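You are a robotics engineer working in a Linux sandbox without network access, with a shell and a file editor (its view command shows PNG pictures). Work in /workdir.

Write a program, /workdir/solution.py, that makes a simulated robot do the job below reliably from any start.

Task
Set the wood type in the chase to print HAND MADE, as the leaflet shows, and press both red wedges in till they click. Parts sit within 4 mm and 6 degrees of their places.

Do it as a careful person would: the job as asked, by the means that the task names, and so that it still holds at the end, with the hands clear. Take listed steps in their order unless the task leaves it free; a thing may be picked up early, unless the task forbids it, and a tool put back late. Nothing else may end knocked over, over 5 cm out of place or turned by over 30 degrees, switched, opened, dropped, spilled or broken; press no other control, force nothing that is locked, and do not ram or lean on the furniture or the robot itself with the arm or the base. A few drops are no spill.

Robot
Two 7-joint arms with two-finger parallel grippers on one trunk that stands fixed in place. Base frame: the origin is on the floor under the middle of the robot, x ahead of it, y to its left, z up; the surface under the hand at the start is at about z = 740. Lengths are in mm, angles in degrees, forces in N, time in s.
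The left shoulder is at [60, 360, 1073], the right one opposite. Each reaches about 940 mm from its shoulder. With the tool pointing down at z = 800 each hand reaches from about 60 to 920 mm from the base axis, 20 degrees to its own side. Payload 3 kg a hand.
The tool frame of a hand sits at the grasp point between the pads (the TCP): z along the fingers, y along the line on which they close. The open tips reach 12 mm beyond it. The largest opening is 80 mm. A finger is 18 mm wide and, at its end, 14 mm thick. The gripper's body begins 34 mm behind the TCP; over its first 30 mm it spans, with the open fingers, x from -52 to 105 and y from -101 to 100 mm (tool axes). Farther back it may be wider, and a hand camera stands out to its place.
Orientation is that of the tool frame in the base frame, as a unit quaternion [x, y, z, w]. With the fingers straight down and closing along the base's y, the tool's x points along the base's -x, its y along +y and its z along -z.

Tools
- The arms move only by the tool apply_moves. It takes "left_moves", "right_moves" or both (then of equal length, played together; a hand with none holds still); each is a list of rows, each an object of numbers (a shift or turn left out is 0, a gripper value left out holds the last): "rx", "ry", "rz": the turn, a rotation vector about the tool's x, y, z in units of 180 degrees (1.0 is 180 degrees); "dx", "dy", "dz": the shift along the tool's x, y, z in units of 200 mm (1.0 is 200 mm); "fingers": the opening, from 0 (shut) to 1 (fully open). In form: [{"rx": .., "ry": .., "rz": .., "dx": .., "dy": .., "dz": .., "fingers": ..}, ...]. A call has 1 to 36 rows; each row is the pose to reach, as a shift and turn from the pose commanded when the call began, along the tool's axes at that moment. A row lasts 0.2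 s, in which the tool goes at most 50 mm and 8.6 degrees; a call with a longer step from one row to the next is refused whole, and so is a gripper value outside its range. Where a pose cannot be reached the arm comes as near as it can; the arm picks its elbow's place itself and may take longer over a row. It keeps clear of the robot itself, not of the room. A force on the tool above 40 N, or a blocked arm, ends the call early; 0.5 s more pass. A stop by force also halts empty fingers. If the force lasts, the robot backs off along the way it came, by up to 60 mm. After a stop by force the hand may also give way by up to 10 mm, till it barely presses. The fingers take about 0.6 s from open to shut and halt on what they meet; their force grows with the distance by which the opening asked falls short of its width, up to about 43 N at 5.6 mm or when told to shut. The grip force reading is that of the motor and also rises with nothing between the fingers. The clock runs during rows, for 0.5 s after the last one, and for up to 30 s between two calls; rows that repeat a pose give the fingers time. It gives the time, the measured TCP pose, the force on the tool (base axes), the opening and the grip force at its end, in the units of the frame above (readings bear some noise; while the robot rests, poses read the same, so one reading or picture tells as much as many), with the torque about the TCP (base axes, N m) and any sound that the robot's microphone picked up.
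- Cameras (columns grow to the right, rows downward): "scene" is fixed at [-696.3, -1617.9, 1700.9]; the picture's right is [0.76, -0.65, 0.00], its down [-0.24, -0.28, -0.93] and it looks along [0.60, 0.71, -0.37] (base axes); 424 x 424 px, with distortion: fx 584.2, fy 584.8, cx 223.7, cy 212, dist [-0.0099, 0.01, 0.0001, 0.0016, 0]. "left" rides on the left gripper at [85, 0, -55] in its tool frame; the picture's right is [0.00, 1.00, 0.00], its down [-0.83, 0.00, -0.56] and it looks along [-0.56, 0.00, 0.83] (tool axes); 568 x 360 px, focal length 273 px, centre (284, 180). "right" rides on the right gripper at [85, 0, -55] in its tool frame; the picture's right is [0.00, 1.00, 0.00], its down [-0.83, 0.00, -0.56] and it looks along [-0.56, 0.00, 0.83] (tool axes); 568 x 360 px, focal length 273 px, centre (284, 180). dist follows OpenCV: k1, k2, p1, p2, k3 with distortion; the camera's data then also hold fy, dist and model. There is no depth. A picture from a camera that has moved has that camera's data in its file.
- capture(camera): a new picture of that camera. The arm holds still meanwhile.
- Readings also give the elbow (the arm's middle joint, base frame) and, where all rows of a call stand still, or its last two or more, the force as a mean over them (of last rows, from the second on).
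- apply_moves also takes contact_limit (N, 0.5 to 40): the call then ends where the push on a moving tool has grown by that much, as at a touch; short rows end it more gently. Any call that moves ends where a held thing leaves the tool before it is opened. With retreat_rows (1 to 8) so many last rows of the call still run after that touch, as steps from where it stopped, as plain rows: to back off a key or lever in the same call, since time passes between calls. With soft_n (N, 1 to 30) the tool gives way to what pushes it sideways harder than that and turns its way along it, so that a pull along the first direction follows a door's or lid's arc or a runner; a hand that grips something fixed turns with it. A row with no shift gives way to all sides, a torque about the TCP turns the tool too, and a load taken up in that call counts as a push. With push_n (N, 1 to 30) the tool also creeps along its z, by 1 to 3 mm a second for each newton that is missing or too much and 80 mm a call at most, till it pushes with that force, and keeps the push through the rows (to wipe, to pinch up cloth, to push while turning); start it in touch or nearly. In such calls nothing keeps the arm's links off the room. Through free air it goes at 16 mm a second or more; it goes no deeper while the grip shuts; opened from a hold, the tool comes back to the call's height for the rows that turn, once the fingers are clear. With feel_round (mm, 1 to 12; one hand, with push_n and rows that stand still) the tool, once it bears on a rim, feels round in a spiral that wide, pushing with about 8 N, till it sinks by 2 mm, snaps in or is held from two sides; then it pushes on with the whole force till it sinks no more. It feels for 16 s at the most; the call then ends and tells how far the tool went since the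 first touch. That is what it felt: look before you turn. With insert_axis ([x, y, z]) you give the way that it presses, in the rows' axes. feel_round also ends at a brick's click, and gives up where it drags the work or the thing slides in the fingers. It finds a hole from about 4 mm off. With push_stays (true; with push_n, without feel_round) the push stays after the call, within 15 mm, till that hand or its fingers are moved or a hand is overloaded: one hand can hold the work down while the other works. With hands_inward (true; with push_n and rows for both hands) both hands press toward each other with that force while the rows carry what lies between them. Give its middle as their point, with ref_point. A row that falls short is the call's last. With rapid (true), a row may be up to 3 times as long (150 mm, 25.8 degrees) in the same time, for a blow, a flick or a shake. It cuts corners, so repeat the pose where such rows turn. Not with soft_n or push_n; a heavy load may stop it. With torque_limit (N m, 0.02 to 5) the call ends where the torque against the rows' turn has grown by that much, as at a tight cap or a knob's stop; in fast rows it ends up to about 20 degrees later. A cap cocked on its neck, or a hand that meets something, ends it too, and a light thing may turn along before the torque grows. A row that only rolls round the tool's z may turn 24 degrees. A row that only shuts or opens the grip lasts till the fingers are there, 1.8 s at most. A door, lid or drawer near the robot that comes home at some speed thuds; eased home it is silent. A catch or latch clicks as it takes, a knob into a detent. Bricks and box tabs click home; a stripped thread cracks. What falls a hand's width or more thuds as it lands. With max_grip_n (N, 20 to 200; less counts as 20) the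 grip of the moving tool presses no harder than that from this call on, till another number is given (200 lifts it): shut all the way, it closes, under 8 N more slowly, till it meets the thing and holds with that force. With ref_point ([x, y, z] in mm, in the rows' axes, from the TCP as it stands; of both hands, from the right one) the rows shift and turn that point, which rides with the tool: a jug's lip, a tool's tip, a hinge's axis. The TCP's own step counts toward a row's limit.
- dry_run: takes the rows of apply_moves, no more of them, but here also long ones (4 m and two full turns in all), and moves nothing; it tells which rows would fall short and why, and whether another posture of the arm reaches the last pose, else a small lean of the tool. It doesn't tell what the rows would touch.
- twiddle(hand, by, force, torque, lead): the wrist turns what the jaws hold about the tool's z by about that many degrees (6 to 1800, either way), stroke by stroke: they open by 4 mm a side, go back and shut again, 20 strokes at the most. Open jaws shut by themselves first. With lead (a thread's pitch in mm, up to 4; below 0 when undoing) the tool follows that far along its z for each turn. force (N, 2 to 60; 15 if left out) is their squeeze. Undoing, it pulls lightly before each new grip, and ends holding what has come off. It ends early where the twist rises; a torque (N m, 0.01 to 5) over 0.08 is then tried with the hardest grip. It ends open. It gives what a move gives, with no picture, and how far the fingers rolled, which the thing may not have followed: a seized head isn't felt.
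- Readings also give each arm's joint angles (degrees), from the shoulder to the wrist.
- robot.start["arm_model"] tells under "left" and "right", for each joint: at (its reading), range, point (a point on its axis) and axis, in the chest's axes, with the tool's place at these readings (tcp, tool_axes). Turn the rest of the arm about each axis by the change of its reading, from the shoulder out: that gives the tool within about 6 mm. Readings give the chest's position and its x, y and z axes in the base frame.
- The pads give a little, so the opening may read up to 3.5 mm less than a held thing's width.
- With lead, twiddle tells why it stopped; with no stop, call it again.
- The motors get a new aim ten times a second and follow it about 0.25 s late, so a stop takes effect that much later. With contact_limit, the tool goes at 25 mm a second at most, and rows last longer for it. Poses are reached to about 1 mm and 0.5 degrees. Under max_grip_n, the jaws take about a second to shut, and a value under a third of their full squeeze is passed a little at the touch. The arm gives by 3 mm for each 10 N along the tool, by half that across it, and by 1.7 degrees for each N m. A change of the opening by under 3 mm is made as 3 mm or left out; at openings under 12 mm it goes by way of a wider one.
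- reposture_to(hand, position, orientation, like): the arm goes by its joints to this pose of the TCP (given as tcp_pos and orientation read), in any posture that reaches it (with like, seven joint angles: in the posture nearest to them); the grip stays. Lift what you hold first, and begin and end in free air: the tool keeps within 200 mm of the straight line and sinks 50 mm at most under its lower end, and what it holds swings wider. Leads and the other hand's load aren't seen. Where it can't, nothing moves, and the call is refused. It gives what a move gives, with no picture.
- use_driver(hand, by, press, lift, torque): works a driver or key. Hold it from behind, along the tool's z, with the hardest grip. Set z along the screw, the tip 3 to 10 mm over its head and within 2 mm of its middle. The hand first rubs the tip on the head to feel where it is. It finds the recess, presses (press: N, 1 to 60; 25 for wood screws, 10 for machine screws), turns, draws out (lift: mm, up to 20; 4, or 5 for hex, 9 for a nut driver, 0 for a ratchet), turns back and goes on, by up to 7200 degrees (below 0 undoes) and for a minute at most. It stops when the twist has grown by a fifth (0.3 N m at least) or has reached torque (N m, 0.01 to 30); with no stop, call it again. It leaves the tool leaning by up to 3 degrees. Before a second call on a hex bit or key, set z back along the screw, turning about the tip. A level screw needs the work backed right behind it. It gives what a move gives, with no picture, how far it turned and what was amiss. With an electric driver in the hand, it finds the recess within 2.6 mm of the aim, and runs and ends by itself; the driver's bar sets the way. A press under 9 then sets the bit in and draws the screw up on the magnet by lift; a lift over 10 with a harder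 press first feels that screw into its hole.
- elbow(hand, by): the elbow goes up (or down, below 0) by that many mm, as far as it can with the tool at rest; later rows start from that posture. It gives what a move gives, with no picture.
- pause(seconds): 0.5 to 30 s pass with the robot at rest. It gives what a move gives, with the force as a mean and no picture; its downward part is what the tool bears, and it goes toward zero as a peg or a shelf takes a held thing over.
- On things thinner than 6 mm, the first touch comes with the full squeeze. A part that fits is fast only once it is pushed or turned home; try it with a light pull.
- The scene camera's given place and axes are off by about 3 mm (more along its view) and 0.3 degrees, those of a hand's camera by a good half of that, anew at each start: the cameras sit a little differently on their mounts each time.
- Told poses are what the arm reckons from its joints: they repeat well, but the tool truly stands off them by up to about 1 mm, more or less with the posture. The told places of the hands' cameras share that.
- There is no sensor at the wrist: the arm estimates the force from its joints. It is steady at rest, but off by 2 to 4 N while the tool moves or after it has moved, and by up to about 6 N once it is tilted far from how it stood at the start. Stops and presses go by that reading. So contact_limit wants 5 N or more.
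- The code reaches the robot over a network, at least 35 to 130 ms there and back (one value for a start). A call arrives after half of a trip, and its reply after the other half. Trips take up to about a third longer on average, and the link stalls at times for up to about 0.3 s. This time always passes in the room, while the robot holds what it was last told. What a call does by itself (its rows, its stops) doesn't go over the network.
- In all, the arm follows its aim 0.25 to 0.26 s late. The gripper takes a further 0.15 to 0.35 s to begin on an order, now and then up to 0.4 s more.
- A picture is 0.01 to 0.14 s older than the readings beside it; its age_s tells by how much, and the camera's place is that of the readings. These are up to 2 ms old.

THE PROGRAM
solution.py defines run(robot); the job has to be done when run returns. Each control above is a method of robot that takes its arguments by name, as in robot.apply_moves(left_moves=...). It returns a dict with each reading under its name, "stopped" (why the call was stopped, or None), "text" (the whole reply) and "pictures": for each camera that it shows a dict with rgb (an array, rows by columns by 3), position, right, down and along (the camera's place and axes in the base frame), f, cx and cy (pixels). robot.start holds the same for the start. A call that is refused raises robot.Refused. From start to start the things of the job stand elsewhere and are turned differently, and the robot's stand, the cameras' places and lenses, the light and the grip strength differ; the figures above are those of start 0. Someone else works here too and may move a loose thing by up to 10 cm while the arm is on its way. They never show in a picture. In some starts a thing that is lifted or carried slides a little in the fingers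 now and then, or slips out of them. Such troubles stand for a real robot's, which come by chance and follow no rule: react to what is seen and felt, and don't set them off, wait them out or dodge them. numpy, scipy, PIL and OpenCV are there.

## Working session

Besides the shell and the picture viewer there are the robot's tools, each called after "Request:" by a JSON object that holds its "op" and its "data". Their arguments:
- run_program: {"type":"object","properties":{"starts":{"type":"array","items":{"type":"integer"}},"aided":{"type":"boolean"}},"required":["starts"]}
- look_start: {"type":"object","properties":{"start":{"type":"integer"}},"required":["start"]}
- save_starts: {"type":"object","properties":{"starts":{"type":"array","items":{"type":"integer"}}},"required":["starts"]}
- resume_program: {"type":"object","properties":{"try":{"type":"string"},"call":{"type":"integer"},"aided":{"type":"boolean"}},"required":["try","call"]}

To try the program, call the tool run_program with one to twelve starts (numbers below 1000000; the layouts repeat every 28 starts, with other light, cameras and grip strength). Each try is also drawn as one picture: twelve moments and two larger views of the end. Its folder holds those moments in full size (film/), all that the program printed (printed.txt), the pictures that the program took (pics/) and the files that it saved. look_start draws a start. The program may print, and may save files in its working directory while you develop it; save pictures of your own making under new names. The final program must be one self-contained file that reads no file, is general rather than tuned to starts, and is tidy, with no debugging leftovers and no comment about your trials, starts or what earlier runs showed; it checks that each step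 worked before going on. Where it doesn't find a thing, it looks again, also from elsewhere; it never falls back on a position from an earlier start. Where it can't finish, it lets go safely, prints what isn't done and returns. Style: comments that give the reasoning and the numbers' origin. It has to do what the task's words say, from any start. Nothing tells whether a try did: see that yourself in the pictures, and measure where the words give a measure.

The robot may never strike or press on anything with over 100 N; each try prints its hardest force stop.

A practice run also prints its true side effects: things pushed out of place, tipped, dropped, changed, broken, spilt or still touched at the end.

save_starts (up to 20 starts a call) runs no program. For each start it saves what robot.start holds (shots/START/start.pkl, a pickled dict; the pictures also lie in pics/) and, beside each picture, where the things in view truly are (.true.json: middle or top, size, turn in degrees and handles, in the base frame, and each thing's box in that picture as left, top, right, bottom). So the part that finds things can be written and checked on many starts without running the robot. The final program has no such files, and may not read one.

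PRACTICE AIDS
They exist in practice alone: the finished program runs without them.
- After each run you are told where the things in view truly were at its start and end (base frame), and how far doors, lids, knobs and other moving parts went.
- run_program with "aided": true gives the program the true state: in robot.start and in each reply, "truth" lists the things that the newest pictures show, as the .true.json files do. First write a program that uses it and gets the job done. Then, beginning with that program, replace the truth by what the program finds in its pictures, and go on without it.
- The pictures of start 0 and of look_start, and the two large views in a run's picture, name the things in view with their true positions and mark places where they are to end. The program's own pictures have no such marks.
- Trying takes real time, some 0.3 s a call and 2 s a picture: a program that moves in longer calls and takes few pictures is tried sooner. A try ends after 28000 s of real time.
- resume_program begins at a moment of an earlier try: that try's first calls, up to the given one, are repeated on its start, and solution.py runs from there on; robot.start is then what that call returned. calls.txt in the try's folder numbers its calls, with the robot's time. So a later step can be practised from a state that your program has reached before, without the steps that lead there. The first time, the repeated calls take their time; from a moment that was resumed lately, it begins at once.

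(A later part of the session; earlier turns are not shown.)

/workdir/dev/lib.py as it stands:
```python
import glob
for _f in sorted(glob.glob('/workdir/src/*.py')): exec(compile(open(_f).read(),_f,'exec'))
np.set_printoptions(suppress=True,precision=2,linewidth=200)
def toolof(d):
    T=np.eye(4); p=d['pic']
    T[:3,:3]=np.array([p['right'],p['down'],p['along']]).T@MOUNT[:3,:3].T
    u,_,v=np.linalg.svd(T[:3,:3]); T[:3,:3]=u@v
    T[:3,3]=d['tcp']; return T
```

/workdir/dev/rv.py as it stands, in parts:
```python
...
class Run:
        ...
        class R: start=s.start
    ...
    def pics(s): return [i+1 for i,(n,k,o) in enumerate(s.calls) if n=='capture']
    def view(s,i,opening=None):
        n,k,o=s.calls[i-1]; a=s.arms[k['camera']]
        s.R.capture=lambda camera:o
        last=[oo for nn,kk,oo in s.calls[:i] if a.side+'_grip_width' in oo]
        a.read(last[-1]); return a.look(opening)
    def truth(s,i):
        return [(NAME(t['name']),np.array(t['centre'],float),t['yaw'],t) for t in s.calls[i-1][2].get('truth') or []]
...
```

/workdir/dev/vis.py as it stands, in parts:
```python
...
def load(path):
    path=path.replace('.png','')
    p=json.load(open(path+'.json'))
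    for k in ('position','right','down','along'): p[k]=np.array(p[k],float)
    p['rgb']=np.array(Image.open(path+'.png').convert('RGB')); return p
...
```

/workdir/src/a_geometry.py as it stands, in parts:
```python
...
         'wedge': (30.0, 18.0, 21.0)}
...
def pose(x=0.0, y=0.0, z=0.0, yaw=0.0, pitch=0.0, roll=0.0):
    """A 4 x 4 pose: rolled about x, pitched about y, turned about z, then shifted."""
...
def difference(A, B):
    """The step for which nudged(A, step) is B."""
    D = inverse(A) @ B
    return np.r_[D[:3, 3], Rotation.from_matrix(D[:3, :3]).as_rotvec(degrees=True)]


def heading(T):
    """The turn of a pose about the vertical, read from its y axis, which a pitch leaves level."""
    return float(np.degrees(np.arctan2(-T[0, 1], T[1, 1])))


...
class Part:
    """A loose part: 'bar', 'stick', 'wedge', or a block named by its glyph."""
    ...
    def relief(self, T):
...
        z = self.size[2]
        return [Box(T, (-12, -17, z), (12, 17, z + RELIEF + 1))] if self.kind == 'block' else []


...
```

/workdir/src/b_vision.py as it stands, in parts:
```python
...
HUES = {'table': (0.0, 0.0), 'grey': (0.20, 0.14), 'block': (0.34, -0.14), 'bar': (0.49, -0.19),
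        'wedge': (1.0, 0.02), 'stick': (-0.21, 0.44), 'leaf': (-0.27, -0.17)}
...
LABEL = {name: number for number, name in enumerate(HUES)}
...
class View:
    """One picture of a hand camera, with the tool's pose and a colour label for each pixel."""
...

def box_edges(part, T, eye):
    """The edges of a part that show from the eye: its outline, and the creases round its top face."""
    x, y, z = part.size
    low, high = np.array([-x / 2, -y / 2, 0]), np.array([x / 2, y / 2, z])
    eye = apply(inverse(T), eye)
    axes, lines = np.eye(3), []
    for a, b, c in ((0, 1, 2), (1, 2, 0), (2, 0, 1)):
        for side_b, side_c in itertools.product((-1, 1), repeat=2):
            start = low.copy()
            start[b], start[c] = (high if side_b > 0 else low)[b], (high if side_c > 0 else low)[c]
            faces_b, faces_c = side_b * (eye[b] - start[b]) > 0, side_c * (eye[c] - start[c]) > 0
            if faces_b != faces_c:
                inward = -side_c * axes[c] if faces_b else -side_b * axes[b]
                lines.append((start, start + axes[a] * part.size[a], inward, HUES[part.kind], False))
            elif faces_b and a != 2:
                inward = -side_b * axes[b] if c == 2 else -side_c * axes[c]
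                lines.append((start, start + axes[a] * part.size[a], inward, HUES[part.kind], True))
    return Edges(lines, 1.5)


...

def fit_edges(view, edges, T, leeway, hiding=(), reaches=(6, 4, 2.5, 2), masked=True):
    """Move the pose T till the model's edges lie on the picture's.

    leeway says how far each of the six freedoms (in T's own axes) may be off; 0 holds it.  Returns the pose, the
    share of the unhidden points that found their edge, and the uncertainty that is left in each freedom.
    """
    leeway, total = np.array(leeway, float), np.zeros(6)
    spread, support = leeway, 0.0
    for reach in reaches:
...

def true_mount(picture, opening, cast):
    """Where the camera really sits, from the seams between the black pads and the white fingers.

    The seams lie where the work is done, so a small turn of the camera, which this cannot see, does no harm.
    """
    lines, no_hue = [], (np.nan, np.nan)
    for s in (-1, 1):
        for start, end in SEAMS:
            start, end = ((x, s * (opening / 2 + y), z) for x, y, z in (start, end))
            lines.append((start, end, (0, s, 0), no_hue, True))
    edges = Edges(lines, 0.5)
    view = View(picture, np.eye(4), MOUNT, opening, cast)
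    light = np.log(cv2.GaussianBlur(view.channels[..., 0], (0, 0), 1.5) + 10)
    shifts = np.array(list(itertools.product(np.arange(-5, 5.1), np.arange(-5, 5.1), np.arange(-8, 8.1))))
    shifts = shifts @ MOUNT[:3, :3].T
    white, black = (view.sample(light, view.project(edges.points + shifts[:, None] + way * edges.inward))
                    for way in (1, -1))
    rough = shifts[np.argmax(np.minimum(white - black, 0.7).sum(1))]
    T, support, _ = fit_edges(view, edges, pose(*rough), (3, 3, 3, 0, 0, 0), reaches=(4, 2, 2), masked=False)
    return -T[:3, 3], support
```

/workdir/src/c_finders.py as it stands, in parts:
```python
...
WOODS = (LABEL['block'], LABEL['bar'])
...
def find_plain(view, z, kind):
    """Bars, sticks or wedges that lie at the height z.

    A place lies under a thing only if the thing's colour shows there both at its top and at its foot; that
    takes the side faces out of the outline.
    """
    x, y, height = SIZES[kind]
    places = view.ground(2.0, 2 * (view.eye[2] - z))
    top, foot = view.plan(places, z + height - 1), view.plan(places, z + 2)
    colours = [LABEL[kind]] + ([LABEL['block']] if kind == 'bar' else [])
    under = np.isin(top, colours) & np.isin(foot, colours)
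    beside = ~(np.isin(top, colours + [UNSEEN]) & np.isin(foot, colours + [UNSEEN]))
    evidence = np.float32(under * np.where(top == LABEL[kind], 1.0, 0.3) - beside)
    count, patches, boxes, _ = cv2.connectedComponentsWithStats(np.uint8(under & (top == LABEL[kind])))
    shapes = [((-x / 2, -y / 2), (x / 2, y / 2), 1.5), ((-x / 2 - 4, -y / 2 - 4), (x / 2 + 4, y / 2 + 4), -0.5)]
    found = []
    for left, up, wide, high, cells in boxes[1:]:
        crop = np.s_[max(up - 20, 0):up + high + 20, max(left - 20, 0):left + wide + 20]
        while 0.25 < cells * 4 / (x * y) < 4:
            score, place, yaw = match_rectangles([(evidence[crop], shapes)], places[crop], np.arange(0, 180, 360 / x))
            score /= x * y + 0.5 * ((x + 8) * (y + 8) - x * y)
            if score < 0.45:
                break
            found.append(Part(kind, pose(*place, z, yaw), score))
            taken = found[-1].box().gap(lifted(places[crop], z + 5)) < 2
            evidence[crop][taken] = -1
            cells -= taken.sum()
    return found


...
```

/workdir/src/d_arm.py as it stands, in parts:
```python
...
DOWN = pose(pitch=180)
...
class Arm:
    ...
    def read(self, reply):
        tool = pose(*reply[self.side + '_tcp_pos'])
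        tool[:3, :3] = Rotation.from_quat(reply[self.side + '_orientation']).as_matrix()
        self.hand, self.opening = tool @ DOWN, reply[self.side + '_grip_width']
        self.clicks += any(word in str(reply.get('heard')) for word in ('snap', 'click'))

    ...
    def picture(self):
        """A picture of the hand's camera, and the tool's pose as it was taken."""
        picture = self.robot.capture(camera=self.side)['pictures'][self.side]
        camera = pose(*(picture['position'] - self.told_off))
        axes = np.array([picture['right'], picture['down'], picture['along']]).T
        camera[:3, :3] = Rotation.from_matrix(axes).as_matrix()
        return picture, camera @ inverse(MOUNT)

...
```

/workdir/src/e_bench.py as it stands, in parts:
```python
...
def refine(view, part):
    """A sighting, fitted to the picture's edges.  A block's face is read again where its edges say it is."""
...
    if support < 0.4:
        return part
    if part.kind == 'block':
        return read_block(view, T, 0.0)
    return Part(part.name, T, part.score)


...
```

```bash
cd /workdir && python3 - <<'E'
s=open('src/b_vision.py').read()
s=s.replace('''def box_edges(part, T, eye):
    """The edges of a part that show from the eye: its outline, and the creases round its top face."""
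    x, y, z = part.size
    low, high = np.array([-x / 2, -y / 2, 0]), np.array([x / 2, y / 2, z])
''','''def box_edges(part, T, eye, lit=True):
    """The edges of a part that show from the eye: its outline, and the creases round its top face.

    The top is brighter than the sides if it is lit, which it isn't under the hand.
    """
    x, y, z = part.size
    low, high = np.array([-x / 2, -y / 2, CHAMFER if part.kind == 'wedge' else 0]), np.array([x / 2, y / 2, z])
''')
s=s.replace("start + axes[a] * part.size[a], inward, HUES[part.kind], False","start + axes[a] * (high - low), inward, HUES[part.kind], False")
s=s.replace("start + axes[a] * part.size[a], inward, HUES[part.kind], True","start + axes[a] * (high - low), inward, HUES[part.kind], lit")
open('src/b_vision.py','w').write(s)
s=open('src/a_geometry.py').read()
s=s.replace("SIZES = {","CHAMFER = 1.4                               # from above, a wedge's chamfered foot seems to end this high\nSIZES = {")
open('src/a_geometry.py','w').write(s)
E
cd dev; cat > hd.py <<'E'
from rv import *
import glob,os
def held(runs):
    out=[]
    for run in runs:
        fn=f'/tmp/held_{run}.pkl'
        if not os.path.exists(fn):
            r=Run(run); D=[]
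            for i in r.pics():
                side=r.calls[i-1][1]['camera']; a=r.arms[side]
                w=[oo for nn,kk,oo in r.calls[:i] if side+'_grip_width' in oo][-1]; tcp=np.array(w[side+'_tcp_pos'])
                t=[t for t in r.truth(i) if t[1][2]>775 and np.linalg.norm(t[1]-tcp)<40]
                if not t: continue
                p=Part(t[0][0],np.eye(4)); width=p.size[0 if p.kind=='wedge' else 1]
                if abs(w[side+'_grip_width']-width)>2: continue
                j=max(j for j in range(i) if r.calls[j][0]=='apply_moves' and r.calls[j][1].get(side+'_moves',[{}])[0].get('fingers')==0)
                r.R.capture=lambda camera:r.calls[i-1][2]
                pic,tool=a.picture(); D.append((run,i,t[0],(pic,tool,a.mount,width,a.cast),r.calls[j][2][side+'_tcp_pos'][2]-740))
            pickle.dump(D,open(fn,'wb'))
        out+=pickle.load(open(fn,'rb'))
    return out
def nominal(d):
    run,i,t,args,zg=d; v=View(*args); H=v.tool@DOWN; p=Part(t[0],np.eye(4))
    top=p.size[2]+(3 if p.kind=='block' else 0)
    Tt=pose(*(t[1]-(0,0,top/2)),heading(H)+(90 if p.kind=='wedge' else 0))
    T0=pose(*H[:2,3],H[2,3]-zg,heading(Tt))
    o=difference(T0,Tt); k=1 if p.kind=='wedge' else 0
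    if p.kind=='wedge': T0=T0@pose(0,3*np.sign(o[1]))
    elif abs(o[0])>10: T0=T0@pose(20*np.sign(o[0]))
    return v,p,T0,Tt,k
E
cat > x1.py <<'E'
from hd import *
import time
D=held([os.path.basename(f) for f in sorted(glob.glob('/workdir/runs/014*'))]+['012_start5','011_start5'])
def fit(v,p,T0,k,starts,lee,reach):
    E=box_edges(p,T0,v.eye,False); L=np.array((lee[0],.3,lee[1],.3,lee[2],.3) if k==0 else (.3,lee[0],lee[1],lee[2],.3,.3)); best=None
    for a,z in starts:
        S=T0@pose(*((a,0) if k==0 else (0,a)),z); T,s,_=fit_edges(v,E,S,L,p.relief(S),reach)
        m=s-0.004*np.hypot(a,z)
        if best is None or m>best[0]: best=(m,T,s)
    return best[1:]
for name,starts,lee,reach in [('one',[(0,0)],(3,3,4),(12,8,4,2.5)),('multi',[(a,z) for a in (0,-3,3) for z in (0,-3)],(1.5,1.5,2),(6,4,2.5))]:
    print(name); R={}; t0=time.time()
    for d in D:
        v,p,T0,Tt,k=nominal(d); T,s=fit(v,p,T0,k,starts,lee,reach); e=difference(Tt,T); R.setdefault(p.kind,[]).append((e[k],e[2],e[4-k],s))
        if abs(e[k])>1.6 or abs(e[2])>1.6 or abs(e[4-k])>2.5 or s<0.75: print('  ',d[0],d[1],p.name,'err',e[[k,2,4-k]],'%.2f'%s,'true',difference(T0,Tt)[[k,2]],d[2][3]['tilt'])
    for kk,a in R.items(): print(kk,len(a),np.mean(a,0),np.std(a,0))
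    print(time.time()-t0)
E
python3 x1.py
```

```text
one
   014_start0 162 M err [ 0.13 -0.81  5.88] 0.96 true [-1.28  0.51] 0
   014_start0 179 A err [ 1.7  -0.16  0.62] 0.87 true [-1.69  0.01] 0
   014_start0 260 wedge err [-2.46 -1.3  -0.29] 0.96 true [0.52 0.24] 0
   014_start0 277 wedge err [-3.15 -1.54  0.04] 0.97 true [ 1.56 -0.04] 0
   014_start1 46 H err [ 2.    0.23 -0.03] 1.00 true [-1.86 -0.5 ] 0
   014_start1 105 N err [-3.05  1.79  6.95] 0.73 true [ 0.07 -2.11] 0
   014_start2 46 H err [-1.18 -0.02  7.91] 0.88 true [-1.02 -0.01] 0
   014_start2 63 A err [ 1.89 -0.83  0.59] 1.00 true [-1.18  0.28] 0
   014_start2 160 M err [ 0.65 -0.96  4.31] 0.97 true [-1.22  0.42] 0
   014_start2 256 wedge err [-2.44 -1.93 -0.22] 0.99 true [0.03 0.51] 1
   014_start2 274 wedge err [-2.56 -2.2   0.15] 1.00 true [0.68 0.66] 0
   014_start3 82 N err [-1.74  0.28  7.83] 0.84 true [-0.96 -1.95] 1
   014_start3 312 wedge err [-1.81 -1.28 -0.22] 1.00 true [-0.3  -0.08] 0
   014_start4 31 stick err [ 1.3  -1.64 -0.27] 0.99 true [-0.64  0.91] 0
   014_start4 78 N err [-1.84  1.86  6.81] 0.73 true [-1.12 -2.53] 0
   014_start4 96 D err [-0.58  1.36 -0.08] 0.52 true [ 0.05 -4.8 ] 1
   014_start4 129 bar err [-3.28 -0.39 -0.01] 0.84 true [ 2.1  -0.31] 0
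   014_start9 45 stick err [ 1.93 -1.46 -0.21] 0.97 true [-1.52  0.15] 0
   014_start9 142 bar err [ 0.2  -2.42  1.16] 0.93 true [-0.01  0.64] 1
   014_start9 254 wedge err [-2.11 -1.4  -0.15] 0.90 true [-0.52  0.24] 0
   014_start9 273 wedge err [-3.24 -2.13  0.03] 0.97 true [1.7 0.6] 0
   012_start5 97 D err [-1.04  0.42  4.94] 0.68 true [-0.69 -2.05] 1
   012_start5 236 wedge err [-2.23 -1.52 -0.33] 1.00 true [-0.74  0.39] 0
   012_start5 254 wedge err [-2.63 -1.57  0.09] 1.00 true [1.17 0.09] 0
stick 8 [ 0.96 -1.02 -0.13  0.99] [0.56 0.37 0.24 0.01]
block 74 [ 0.62 -0.38  1.37  0.96] [0.88 0.63 1.74 0.08]
bar 15 [ 0.52 -0.77  0.02  0.95] [1.16 0.62 0.37 0.04]
wedge 10 [-2.39 -1.61 -0.14  0.98] [0.55 0.33 0.2  0.03]
5.417127370834351
multi
   014_start0 260 wedge err [-2.45 -1.47  0.15] 0.99 true [0.52 0.24] 0
   014_start0 277 wedge err [-3.44 -1.71 -0.12] 0.97 true [ 1.56 -0.04] 0
   014_start1 46 H err [ 1.96  0.28 -0.07] 1.00 true [-1.86 -0.5 ] 0
   014_start2 256 wedge err [-2.62 -2.02 -0.16] 1.00 true [0.03 0.51] 1
   014_start2 274 wedge err [-2.36 -2.15  0.35] 1.00 true [0.68 0.66] 0
   014_start9 45 stick err [ 1.91 -1.3  -0.27] 0.97 true [-1.52  0.15] 0
   014_start9 142 bar err [ 0.24 -1.93  0.75] 0.92 true [-0.01  0.64] 1
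   014_start9 238 bar err [ 1.02 -1.72  0.13] 0.96 true [-0.62  0.27] 0
   014_start9 254 wedge err [-3.13 -2.13 -0.23] 0.97 true [-0.52  0.24] 0
   014_start9 273 wedge err [-3.22 -2.21  0.26] 0.96 true [1.7 0.6] 0
   012_start5 222 bar err [ 0.06 -1.67  0.07] 0.98 true [0.57 0.47] 0
   012_start5 236 wedge err [-2.3  -1.56 -0.34] 1.00 true [-0.74  0.39] 0
   012_start5 254 wedge err [-1.9  -1.19  0.29] 1.00 true [1.17 0.09] 0
stick 8 [ 0.95 -0.93 -0.15  0.99] [0.56 0.37 0.29 0.01]
block 74 [ 0.72 -0.29  0.6   0.99] [0.61 0.48 0.39 0.02]
bar 15 [ 0.78 -0.89  0.05  0.96] [0.52 0.61 0.3  0.03]
wedge 10 [-2.44 -1.71 -0.01  0.99] [0.65 0.37 0.28 0.02]
6.851474285125732
```

```bash
cd /workdir && python3 - <<'E'
s=open('src/b_vision.py').read()
s=s.replace('''    x, y, z = part.size
    low, high = np.array([-x / 2, -y / 2, CHAMFER if part.kind == 'wedge' else 0]), np.array([x / 2, y / 2, z])
''','''    inset, foot = (0.45, 1.4) if part.kind == 'wedge' else (0.12, 0.0)   # rounded edges; a wedge's foot is chamfered
    x, y = part.size[:2] / 2 - inset
    low, high = np.array([-x, -y, foot]), np.array([x, y, part.size[2]])
''')
s=s.replace('''def true_mount(''','''def fit_part(view, part, guesses, leeway, hiding=(), lit=True):
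    """The best fit of a part from several first guesses, since one edge is easily taken for its neighbour.

    Returns the pose and the share of the edges that were found.  In a near tie the earlier guess wins.
    """
    fits = [fit_edges(view, box_edges(part, T, view.eye, lit), T, leeway, [*hiding, *part.relief(T)]) for T in guesses]
    best = max(support for _, support, _ in fits)
    return next((T, support) for T, support, _ in fits if support > best - 0.02)


def true_mount(''')
s=s.replace("reaches=(6, 4, 2.5, 2), masked","reaches=(6, 4, 2.5), masked")
open('src/b_vision.py','w').write(s)
s=open('src/a_geometry.py').read()
s=s.replace("CHAMFER = 1.4                               # from above, a wedge's chamfered foot seems to end this high\n","")
open('src/a_geometry.py','w').write(s)
s=open('src/e_bench.py').read()
s=s.replace("""    T, support, _ = fit_edges(view, box_edges(part, part.T, view.eye), part.T, (4, 4, 0.7, 0, 0, 4), part.relief(part.T))
""","""    guesses = [part.T @ pose(x) for x in ((0, -4, 4) if part.size[0] > 100 else (0,))]
    T, support = fit_part(view, part, guesses, (4, 4, 0.5, 0, 0, 4))
""")
open('src/e_bench.py','w').write(s)
s=open('src/c_finders.py').read()
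s=s.replace("""    colours = [LABEL[kind]] + ([LABEL['block']] if kind == 'bar' else [])
""","""    colours = list(WOODS) if kind == 'bar' else [LABEL[kind]]   # in glare a bar is as pale as a block
""")
s=s.replace("""    evidence = np.float32(under * np.where(top == LABEL[kind], 1.0, 0.3) - beside)
    count, patches, boxes, _ = cv2.connectedComponentsWithStats(np.uint8(under & (top == LABEL[kind])))
""","""    evidence = np.float32(under) - beside
    boxes = cv2.connectedComponentsWithStats(np.uint8(under))[2]
""")
open('src/c_finders.py','w').write(s)
E
cd dev; cat > x1.py <<'E'
from hd import *
import time
D=held([os.path.basename(f) for f in sorted(glob.glob('/workdir/runs/014*'))]+['012_start5','011_start5'])
for name,starts,lee in [('multi',[(a,z) for z in (0,-3,-6) for a in (0,-3,3) ],(1.5,1.5,2)),('m2',[(a,z) for z in (0,-3,-6) for a in (0,-3,3) ],(1,1,1.5))]:
    print(name); R={}; t0=time.time()
    for d in D:
        v,p,T0,Tt,k=nominal(d); L=np.array((lee[0],.3,lee[1],.3,lee[2],.3) if k==0 else (.3,lee[0],lee[1],lee[2],.3,.3))
        T,s=fit_part(v,p,[T0@pose(*((a,0) if k==0 else (0,a)),z) for a,z in starts],L,lit=False); e=difference(Tt,T); R.setdefault(p.kind,[]).append((e[k],e[2],e[4-k],s,difference(T0,T)[k],difference(T0,T)[2]))
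        if abs(e[k])>1.6 or abs(e[2])>1.6 or abs(e[4-k])>2.5 or s<0.85: print('  ',d[0],d[1],p.name,'err',e[[k,2,4-k]],'%.2f'%s,'true',difference(T0,Tt)[[k,2]],d[2][3]['tilt'])
    for kk,a in R.items(): print(kk,len(a),np.mean(a,0),np.std(a,0))
    print(time.time()-t0)
E
python3 x1.py
```

```text
multi
   014_start0 277 wedge err [-1.7  -0.34 -0.89] 0.85 true [ 1.56 -0.04] 0
   014_start9 45 stick err [ 1.62 -0.62 -0.16] 0.97 true [-1.52  0.15] 0
   014_start9 142 bar err [-0.09 -2.    1.34] 0.95 true [-0.01  0.64] 1
   014_start9 273 wedge err [-1.89 -1.01 -0.61] 0.88 true [1.7 0.6] 0
stick 8 [ 0.63 -0.15 -0.17  0.99  0.03 -0.82] [0.57 0.4  0.33 0.01 0.32 1.27]
block 74 [ 0.4  -0.03  0.46  0.99 -0.45  0.04] [0.57 0.46 0.43 0.02 0.52 0.77]
bar 15 [ 0.45 -0.11  0.13  0.98  0.35 -0.2 ] [0.52 0.67 0.45 0.01 1.05 0.46]
wedge 10 [-0.88 -0.48 -0.83  0.92 -0.63 -0.18] [0.78 0.43 0.2  0.04 0.55 0.38]
8.065330505371094
m2
   014_start1 46 H err [ 1.63  0.53 -0.21] 1.00 true [-1.86 -0.5 ] 0
   014_start3 295 wedge err [-0.8  -0.89 -1.1 ] 0.83 true [-1.6   0.45] 0
   014_start9 45 stick err [ 1.61 -0.55 -0.18] 0.97 true [-1.52  0.15] 0
   014_start9 254 wedge err [-1.7  -0.94 -1.04] 0.89 true [-0.52  0.24] 0
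   014_start9 273 wedge err [-1.73 -0.91 -0.49] 0.87 true [1.7 0.6] 0
stick 8 [ 0.62 -0.24 -0.1   0.99  0.02 -0.91] [0.57 0.34 0.23 0.01 0.32 1.44]
block 74 [ 0.48 -0.11  0.42  0.99 -0.36 -0.03] [0.54 0.46 0.37 0.02 0.48 0.76]
bar 15 [ 0.47  0.09 -0.01  0.96  0.38  0.  ] [0.51 0.51 0.28 0.03 1.03 0.31]
wedge 10 [-1.02 -0.61 -0.72  0.9  -0.77 -0.3 ] [0.58 0.38 0.28 0.04 0.99 0.26]
7.985085964202881
```

```bash
cd /workdir && wc -l src/*.py dev/*.py && cat src/a_geometry.py src/b_vision.py
```

```text
  158 src/a_geometry.py
  252 src/b_vision.py
  160 src/c_finders.py
  139 src/d_arm.py
   85 src/e_bench.py
  350 src/f_job.py
   19 dev/ba.py
   41 dev/ba2.py
   35 dev/base.py
   24 dev/bt.py
   31 dev/col.py
   16 dev/data.py
   33 dev/fing.py
   30 dev/ft.py
   23 dev/g.py
   36 dev/gl.py
   30 dev/hd.py
   13 dev/lay.py
   14 dev/lays.py
   24 dev/lf.py
    8 dev/lib.py
   11 dev/lv.py
   12 dev/mont.py
   10 dev/off.py
   18 dev/plan.py
   10 dev/reach.py
   39 dev/rec.py
   31 dev/rv.py
   18 dev/t1.py
   25 dev/vis.py
   20 dev/why.py
   11 dev/x1.py
   29 dev/x2.py
   12 dev/x3.py
   11 dev/x4.py
 1778 total
"""Set wood type in a chase to print HAND MADE, and lock it with two wedges.

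The hand cameras find every part by its colour and shape.  The parts go in as the leaflet numbers them:
side stick, first line, spacing bar, second line, spacing bar, wedges.  Lengths are in mm, angles in degrees.
"""
import itertools

import cv2
import numpy as np
from scipy.spatial.transform import Rotation

# ---------------------------------------------------------------------------------------------------------------
# The things.  Each has its origin in the middle of its underside, z up.  The chase lies as in the leaflet's view
# from above: x to the right, y away from the wedge pockets.  Sizes are measured in the hand cameras' pictures,
# heights by touch.
# ---------------------------------------------------------------------------------------------------------------
TABLE = 740.0
FLOOR, RIM = 5.0, 15.0                      # the chase's floor and rim, over the table
OUTER, INNER = (95.0, 81.0), (80.0, 66.0)   # half sizes of the chase's rim
POCKETS = (-49.0, 31.0)                     # middles of the wedge pockets along x
POCKET_HALF, LUG_WIDTH, LUG_END = 15.6, 5.0, -54.0   # a lug stands on either side of a pocket, as high as the rim
MARK_HALF, MARK_Y = 13.7, (-65.0, -49.0)    # the red patch on a pocket's floor
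LEAFLET_HALF, LEAFLET_LEAN = 211.0, 27.0    # the leaflet's half width; it leans back by a little more than this
RELIEF = 3.0                                # a letter stands this far out of its block
SIZES = {'block': (28.0, 40.0, 20.0), 'bar': (140.0, 16.0, 19.0), 'stick': (131.0, 18.0, 19.0),
         'wedge': (30.0, 18.0, 21.0)}

# The faces of the type, mirrored as they are on the blocks: strokes 4.7 mm wide in a field of 22 x 34 mm.
# T and L are spares; they are listed so that they are not taken for another letter.
STROKE = 4.7
STROKES = {
    'H': [[(-8.7, -20), (-8.7, 20)], [(8.7, -20), (8.7, 20)], [(-8, 0), (8, 0)]],
    'A': [[(-9.7, -20), (-0.2, 20)], [(9.7, -20), (0.2, 20)], [(-6, -6), (6, -6)]],
    'N': [[(-8.7, -20), (-8.7, 20)], [(8.7, -20), (8.7, 20)], [(-8.7, -17), (8.7, 17)]],
    'D': [[(8.7, 14.7), (0, 14.7), (-5, 13), (-8, 9), (-8.7, 4), (-8.7, -4), (-8, -9), (-5, -13), (0, -14.7),
           (8.7, -14.7)], [(8.7, -20), (8.7, 20)]],
    'M': [[(-9.2, -20), (-9.2, 20)], [(9.2, -20), (9.2, 20)], [(-8.7, 17), (0, -7.5), (8.7, 17)]],
    'E': [[(8.2, -20), (8.2, 20)], [(-8.2, 14.7), (8, 14.7)], [(-5.5, 0), (8, 0)], [(-8.2, -14.7), (8, -14.7)]],
    'T': [[(0, -20), (0, 15)], [(-9, 14.7), (9, 14.7)]],
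    'L': [[(7, -20), (7, 20)], [(-7, -14.7), (7, -14.7)]],
}
LEAF_HALF = [(0, 17), (4.5, 12), (8.3, 6), (9.5, 1), (8.3, -4), (5, -8), (1.4, -10), (1.4, -17)]
GLYPHS = list(STROKES) + ['leaf']
SAME_BOTH_WAYS = ('H', 'N', 'bar', 'stick', 'wedge')   # a half turn leaves these as they are


def pose(x=0.0, y=0.0, z=0.0, yaw=0.0, pitch=0.0, roll=0.0):
    """A 4 x 4 pose: rolled about x, pitched about y, turned about z, then shifted."""
    T = np.eye(4)
    if yaw or pitch or roll:
        T[:3, :3] = Rotation.from_euler('ZYX', [yaw, pitch, roll], degrees=True).as_matrix()
    T[:3, 3] = x, y, z
    return T


def inverse(T):
    result = np.eye(4)
    result[:3, :3] = T[:3, :3].T
    result[:3, 3] = -T[:3, :3].T @ T[:3, 3]
    return result


def apply(T, points):
    return np.asarray(points, float) @ T[:3, :3].T + T[:3, 3]


def nudged(T, step):
    """T, shifted by step[:3] and turned by the rotation vector step[3:], both in its own axes."""
    D = pose(*step[:3])
    D[:3, :3] = Rotation.from_rotvec(step[3:], degrees=True).as_matrix()
    return T @ D


def difference(A, B):
    """The step for which nudged(A, step) is B."""
    D = inverse(A) @ B
    return np.r_[D[:3, 3], Rotation.from_matrix(D[:3, :3]).as_rotvec(degrees=True)]


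def heading(T):
    """The turn of a pose about the vertical, read from its y axis, which a pitch leaves level."""
    return float(np.degrees(np.arctan2(-T[0, 1], T[1, 1])))


def wrap(angle, period=360.0):
    return (angle + period / 2) % period - period / 2


def distance(A, B):
    """How far two poses lie apart on the table."""
    return float(np.linalg.norm(A[:2, 3] - B[:2, 3]))


def grid(low, high, cell):
    """Places (x, y) from low to high; rows run along y, columns along x."""
    return np.dstack(np.meshgrid(*(np.arange(a, b + cell / 2, cell) for a, b in zip(low, high))))


def lifted(places, z):
    return np.concatenate([places, np.full_like(places[..., :1], z, float)], axis=-1)


class Box:
    """A cuboid from low to high in the frame T."""

    def __init__(self, T, low, high):
        self.T, self.low, self.high = T, np.array(low, float), np.array(high, float)

    def corners(self):
        return apply(self.T, list(itertools.product(*zip(self.low, self.high))))

    def gap(self, points):
        """The distance of each point from the box, below 0 inside it."""
        local = apply(inverse(self.T), points)
        out = np.maximum(self.low - local, local - self.high)
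        return np.linalg.norm(np.maximum(out, 0), axis=-1) + np.minimum(out.max(-1), 0)

    def hides(self, eye, points):
        """For each point, whether the box stands between it and the eye."""
        back = inverse(self.T)
        start = apply(back, eye)
        rays = apply(back, points) - start + 1e-9
        a, b = (self.low - start) / rays, (self.high - start) / rays
        enter, leave = np.minimum(a, b).max(1), np.maximum(a, b).min(1)
        return (enter < leave) & (enter < 1 - 0.5 / np.linalg.norm(rays, axis=1)) & (leave > 0)


class Part:
    """A loose part: 'bar', 'stick', 'wedge', or a block named by its glyph."""

    def __init__(self, name, T, score=0.0):
        self.name, self.T, self.score = name, T, score
        self.kind = 'block' if name in GLYPHS else name
        self.size = np.array(SIZES[self.kind])

    def box(self, T=None, relief=True):
        x, y, z = self.size
        top = z + (RELIEF if relief and self.kind == 'block' else 0)
        return Box(self.T if T is None else T, (-x / 2, -y / 2, 0), (x / 2, y / 2, top))

    def relief(self, T):
        """The room that a block's letter may take up; from aslant it hides the block's far edge."""
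        z = self.size[2]
        return [Box(T, (-12, -17, z), (12, 17, z + RELIEF + 1))] if self.kind == 'block' else []


def chase_boxes(T):
    """The chase as cuboids: floor, four rims, four lugs."""
    (X, Y), (x, y) = OUTER, INNER
    boxes = [Box(T, (-X, -Y, 0), (X, Y, FLOOR)),
             Box(T, (-X, y, 0), (X, Y, RIM)), Box(T, (-X, -Y, 0), (X, -y, RIM)),
             Box(T, (x, -Y, 0), (X, Y, RIM)), Box(T, (-X, -Y, 0), (-x, Y, RIM))]
    for middle in POCKETS:
        for left in (middle - POCKET_HALF - LUG_WIDTH, middle + POCKET_HALF):
            boxes.append(Box(T, (left, -y, 0), (left + LUG_WIDTH, LUG_END, RIM)))
    return boxes


# ---------------------------------------------------------------------------------------------------------------
# Pictures
# ---------------------------------------------------------------------------------------------------------------
# Hues are (log R/G, log B/G) less the table's own, which takes out brightness and the camera's colour cast.
HUES = {'table': (0.0, 0.0), 'grey': (0.20, 0.14), 'block': (0.34, -0.14), 'bar': (0.49, -0.19),
        'wedge': (1.0, 0.02), 'stick': (-0.21, 0.44), 'leaf': (-0.27, -0.17)}
GLARING = {'wedge': (0.62, 0.07), 'stick': (-0.03, 0.32)}   # glare draws a hue halfway to grey
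LABEL = {name: number for number, name in enumerate(HUES)}
UNSEEN = 255

# The hand camera as drawn: at (85, 0, -55) in the tool frame, leaning 34.2 degrees toward the fingers.
MOUNT = pose(85, 0, -55, pitch=-34.21) @ pose(yaw=90)
PAD_HALF, TIP, FINGER_THICK = 9.0, 12.0, 14.0
# Two seams between a black pad and its white finger, in the tool frame, y counted from the pad's face.
SEAMS = (((8.75, 8.92, 9.75), (8.75, 9.33, -5.57)), ((8.54, 8.2, -5.6), (-8.59, 8.12, -5.6)))


def finger_outline(opening, side):
    """Corners, in the tool frame, of the two convex pieces of a finger: its tip and its shank."""
    tip = itertools.product((-PAD_HALF, PAD_HALF), (0, FINGER_THICK), (-6, TIP))
    shank = [(x, y, z) for x in (-10.5, 10.5) for y, z in ((7, -6), (15, -6), (8, -40), (27, -30), (27, -42))]
    return [np.array([(x, side * (opening / 2 + y), z) for x, y, z in piece]) for piece in (tip, shank)]


def log_hue(rgb):
    level = np.log(cv2.GaussianBlur(rgb, (0, 0), 0.8) + 6)   # the 6 keeps the grain of dark pixels down
    return np.dstack([level[..., 0] - level[..., 1], level[..., 2] - level[..., 1]])


def table_hue(pictures):
    """The table fills most of a picture from above, and is the only large green thing."""
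    hues = np.vstack([log_hue(p['rgb'].astype(np.float32))[:240:3, ::3].reshape(-1, 2) for p in pictures])
    return np.median(hues[hues.sum(1) < np.percentile(hues.sum(1), 25) + 0.12], axis=0)


class View:
    """One picture of a hand camera, with the tool's pose and a colour label for each pixel."""

    def __init__(self, picture, tool, mount, opening, cast):
        self.rgb = picture['rgb'].astype(np.float32)
        self.f, self.centre = picture['f'], np.array([picture['cx'], picture['cy']]) - 0.5
        self.tool, self.camera = tool, tool @ mount
        self.eye, self.to_camera = self.camera[:3, 3], inverse(self.camera)
        self.hue = log_hue(self.rgb) - cast.astype(np.float32)
        names, hues = zip(*HUES.items(), *GLARING.items())
        nearest = np.argmin([((self.hue - np.float32(hue)) ** 2).sum(2) for hue in hues], axis=0)
        self.label = np.uint8([LABEL[name] for name in names])[nearest]
        fingers = np.zeros(self.label.shape, np.uint8)
        for side in (-1, 1):
            for piece in finger_outline(opening, side):
                fingers |= self.silhouette(apply(tool, piece))
        self.label[cv2.dilate(fingers, np.ones((5, 5), np.uint8)) > 0] = UNSEEN
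        # Edges are sought in brightness and in two colour differences; the latter count double, since shade
        # does not change them.
        r, g, b = np.moveaxis(self.rgb * np.exp(-np.float32([cast[0], 0, cast[1]])), 2, 0)
        self.channels = np.dstack([(r + g + b) / 3, 2 * (r - g), 2 * (b - g)])
        self.wood = r - 0.7 * b   # high on bare wood; low on a letter, even where it glares, and on the leaf

    def project(self, points):
        local = apply(self.to_camera, points)
        return self.centre + self.f * local[..., :2] / np.maximum(local[..., 2:], 1.0)

    def on_plane(self, pixels, z):
        """Where the rays through these pixels meet the level plane at z."""
        pixels = np.asarray(pixels, float)
        rays = np.concatenate([(pixels - self.centre) / self.f, np.ones_like(pixels[..., :1])], -1)
        rays = rays @ self.camera[:3, :3].T
        return self.eye + rays * (z - self.eye[2]) / np.minimum(rays[..., 2:], -0.05)

    def sample(self, image, pixels):
        pixels = pixels.astype(np.float32)
        if image.dtype == np.uint8:
            return cv2.remap(image, pixels[..., 0], pixels[..., 1], cv2.INTER_NEAREST, borderValue=UNSEEN)
        return cv2.remap(image, pixels[..., 0], pixels[..., 1], cv2.INTER_LINEAR, borderMode=cv2.BORDER_REPLICATE)

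    def labels_at(self, points):
        return self.sample(self.label, self.project(points)[None])[0]

    def steepness(self, point):
        """The angle at which the camera looks down on a point."""
        return float(np.degrees(np.arcsin((self.eye[2] - point[2]) / np.linalg.norm(self.eye - point))))

    def plan(self, places, z):
        """The labels at a grid of places (x, y) on the level plane at z."""
        return self.sample(self.label, self.project(lifted(places, z)))

    def ground(self, cell, reach):
        """A grid of places over the table in the picture, no farther from the camera than reach."""
        height, width = self.label.shape
        corners = self.on_plane([(0, 0), (width, 0), (0, height), (width, height)], TABLE)[:, :2]
        corners = np.clip(corners, self.eye[:2] - reach, self.eye[:2] + reach)
        return grid(corners.min(0), corners.max(0), cell)

    def silhouette(self, corners):
        mask = np.zeros(self.label.shape, np.uint8)
        pixels = np.clip(self.project(corners), -4000, 4000)
        cv2.fillConvexPoly(mask, cv2.convexHull(np.round(pixels * 16).astype(np.int32)), 1, shift=4)
        return mask


class Edges:
    """Points along a thing's edges, each with its direction, a direction into the thing and the hue there."""

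    def __init__(self, lines, spacing):
        rows = []
        for start, end, inward, hue, brighter in lines:
            start, end = np.array(start, float), np.array(end, float)
            length = np.linalg.norm(end - start)
            for along in np.linspace(1.5, length - 1.5, max(2, int(length / spacing))):
                rows.append((start + (end - start) * along / length, (end - start) / length, inward, hue, brighter))
        self.points, self.along, self.inward, self.hue, self.brighter = (np.array(c, float) for c in zip(*rows))


def box_edges(part, T, eye, lit=True):
    """The edges of a part that show from the eye: its outline, and the creases round its top face.

    The top is brighter than the sides if it is lit, which it isn't under the hand.
    """
    inset, foot = (0.45, 1.4) if part.kind == 'wedge' else (0.12, 0.0)   # rounded edges; a wedge's foot is chamfered
    x, y = part.size[:2] / 2 - inset
    low, high = np.array([-x, -y, foot]), np.array([x, y, part.size[2]])
    eye = apply(inverse(T), eye)
    axes, lines = np.eye(3), []
    for a, b, c in ((0, 1, 2), (1, 2, 0), (2, 0, 1)):
        for side_b, side_c in itertools.product((-1, 1), repeat=2):
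            start = low.copy()
            start[b], start[c] = (high if side_b > 0 else low)[b], (high if side_c > 0 else low)[c]
            faces_b, faces_c = side_b * (eye[b] - start[b]) > 0, side_c * (eye[c] - start[c]) > 0
            if faces_b != faces_c:
                inward = -side_c * axes[c] if faces_b else -side_b * axes[b]
                lines.append((start, start + axes[a] * (high - low), inward, HUES[part.kind], False))
            elif faces_b and a != 2:
                inward = -side_b * axes[b] if c == 2 else -side_c * axes[c]
                lines.append((start, start + axes[a] * (high - low), inward, HUES[part.kind], lit))
    return Edges(lines, 1.5)


def chase_edges():
    """Both borders of the rim's top, which is brighter than the walls below it, and the red patches."""
    lines = []
    for (x, y), way, short in ((np.subtract(OUTER, 0.8), -1, 5), (INNER, 1, 0)):   # the outside is rounded off
        for s in (-1, 1):
            lines.append(((short - x, s * y, RIM), (x - short, s * y, RIM), (0, way * s, 0), HUES['grey'], True))
            lines.append(((s * x, short - y, RIM), (s * x, y - short, RIM), (way * s, 0, 0), HUES['grey'], True))
    (near, far), z = MARK_Y, FLOOR + 0.7
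    for middle in POCKETS:
        left, right = middle - MARK_HALF, middle + MARK_HALF
        lines.append(((left, far, z), (right, far, z), (0, -1, 0), HUES['wedge'], False))
        lines.append(((left, near, z), (left, far, z), (1, 0, 0), HUES['wedge'], False))
        lines.append(((right, near, z), (right, far, z), (-1, 0, 0), HUES['wedge'], False))
    return Edges(lines, 2.0)


CHASE_EDGES = chase_edges()


def seek_edges(view, pixels, normals, edges, keep, reach):
    """For each model point, the offset along its normal to the picture's best edge, and that edge's contrast."""
    offsets = np.arange(-reach - 2.5, reach + 2.6, 0.5)
    lines = pixels[:, None] + normals[:, None] * offsets[None, :, None]
    sideways = normals[:, None, ::-1] * (1, -1)
    profile = sum(view.sample(view.channels, lines + s * sideways) for s in (-1, 0, 1))
    profile /= profile[..., :1].mean(1, keepdims=True) + 15
    step = (profile[:, 3:-1] - profile[:, 1:-3] + 0.5 * (profile[:, 4:] - profile[:, :-4])) / 1.5
    light = np.where(edges.brighter[keep, None] > 0, np.maximum(step[..., 0], 0), step[..., 0])
    contrast = np.sqrt(light ** 2 + step[..., 1] ** 2 + step[..., 2] ** 2)
    offsets = offsets[2:-2]
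    wrong_hue = np.linalg.norm(view.sample(view.hue, lines[:, 2:-2] + 2 * normals[:, None])
                               - edges.hue[keep, None], axis=2)
    wrong_hue /= 0.12 + 0.3 * np.linalg.norm(np.nan_to_num(edges.hue[keep, None]), axis=2)
    merit = np.sqrt(contrast) / (1 + np.nan_to_num(wrong_hue) ** 4) / (1 + (offsets / reach) ** 2)
    peak = (contrast[:, 1:-1] >= contrast[:, :-2]) & (contrast[:, 1:-1] > contrast[:, 2:])
    rows, best = np.arange(len(pixels)), np.argmax(merit[:, 1:-1] * peak, axis=1) + 1
    before, top, after = (contrast[rows, best + k] for k in (-1, 0, 1))
    fine = 0.25 * (before - after) / np.minimum(before - 2 * top + after, -1e-6)
    good = peak[rows, best - 1] & ~(wrong_hue[rows, best] > 1.3)
    bleed = 0.28 * step[rows, best, 0] / (top + 1e-9)   # blur carries the brighter side this far over the edge
    return offsets[best] + np.clip(fine, -0.25, 0.25) + bleed, top * good


def fit_edges(view, edges, T, leeway, hiding=(), reaches=(6, 4, 2.5), masked=True):
    """Move the pose T till the model's edges lie on the picture's.

    leeway says how far each of the six freedoms (in T's own axes) may be off; 0 holds it.  Returns the pose, the
    share of the unhidden points that found their edge, and the uncertainty that is left in each freedom.
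    """
    leeway, total = np.array(leeway, float), np.zeros(6)
    spread, support = leeway, 0.0
    for reach in reaches:
        now = nudged(T, total)
        points = apply(now, edges.points)
        pixels = view.project(points)
        along = view.project(points + edges.along @ now[:3, :3].T) - pixels
        normals = along[:, ::-1] * (1, -1) / (np.linalg.norm(along, axis=1, keepdims=True) + 1e-9)
        inward = view.project(points + edges.inward @ now[:3, :3].T) - pixels
        normals *= np.where((normals * inward).sum(1, keepdims=True) < 0, -1, 1)
        keep = (pixels > 3).all(1) & (pixels < np.array(view.label.shape[::-1]) - 4).all(1)
        if masked:
            keep &= view.labels_at(points) != UNSEEN
        for box in hiding:
            keep &= ~box.hides(view.eye, points)
        if keep.sum() < 8:
            return T, 0.0, leeway
        pixels, normals = pixels[keep], normals[keep]
        offset, contrast = seek_edges(view, pixels, normals, edges, keep, reach)
        slopes = np.array([((view.project(apply(nudged(now, 0.01 * unit), edges.points[keep])) - pixels)
                            * normals).sum(1) / 0.01 for unit in np.eye(6)]).T * leeway
        trust = np.clip((contrast - 0.04) / 0.2, 0, 1)
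        drift, step = total / np.maximum(leeway, 1e-9), np.zeros(6)
        for scale in np.geomspace(reach / 2, max(0.5, reach / 6), 6):
            # Neighbours on one edge share their error, so each point counts as if it were 2 px uncertain.
            weight = trust / (1 + ((offset - slopes @ step) / scale) ** 2) ** 2 / 2.0 ** 2
            normal = slopes.T @ (slopes * weight[:, None]) + np.eye(6)
            step = np.linalg.solve(normal, slopes.T @ (weight * offset) - drift)
        total += step * leeway
        support = float(np.mean((np.abs(offset - slopes @ step) < 1.0) & (contrast > 0.06)))
        spread = np.sqrt(np.diag(np.linalg.inv(normal))) * leeway
    return nudged(T, total), support, spread


def fit_part(view, part, guesses, leeway, hiding=(), lit=True):
    """The best fit of a part from several first guesses, since one edge is easily taken for its neighbour.

    Returns the pose and the share of the edges that were found.  In a near tie the earlier guess wins.
    """
    fits = [fit_edges(view, box_edges(part, T, view.eye, lit), T, leeway, [*hiding, *part.relief(T)]) for T in guesses]
    best = max(support for _, support, _ in fits)
    return next((T, support) for T, support, _ in fits if support > best - 0.02)


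def true_mount(picture, opening, cast):
    """Where the camera really sits, from the seams between the black pads and the white fingers.

    The seams lie where the work is done, so a small turn of the camera, which this cannot see, does no harm.
    """
    lines, no_hue = [], (np.nan, np.nan)
    for s in (-1, 1):
        for start, end in SEAMS:
            start, end = ((x, s * (opening / 2 + y), z) for x, y, z in (start, end))
            lines.append((start, end, (0, s, 0), no_hue, True))
    edges = Edges(lines, 0.5)
    view = View(picture, np.eye(4), MOUNT, opening, cast)
    light = np.log(cv2.GaussianBlur(view.channels[..., 0], (0, 0), 1.5) + 10)
    shifts = np.array(list(itertools.product(np.arange(-5, 5.1), np.arange(-5, 5.1), np.arange(-8, 8.1))))
    shifts = shifts @ MOUNT[:3, :3].T
    white, black = (view.sample(light, view.project(edges.points + shifts[:, None] + way * edges.inward))
                    for way in (1, -1))
    rough = shifts[np.argmax(np.minimum(white - black, 0.7).sum(1))]
    T, support, _ = fit_edges(view, edges, pose(*rough), (3, 3, 3, 0, 0, 0), reaches=(4, 2, 2), masked=False)
    return -T[:3, 3], support
```

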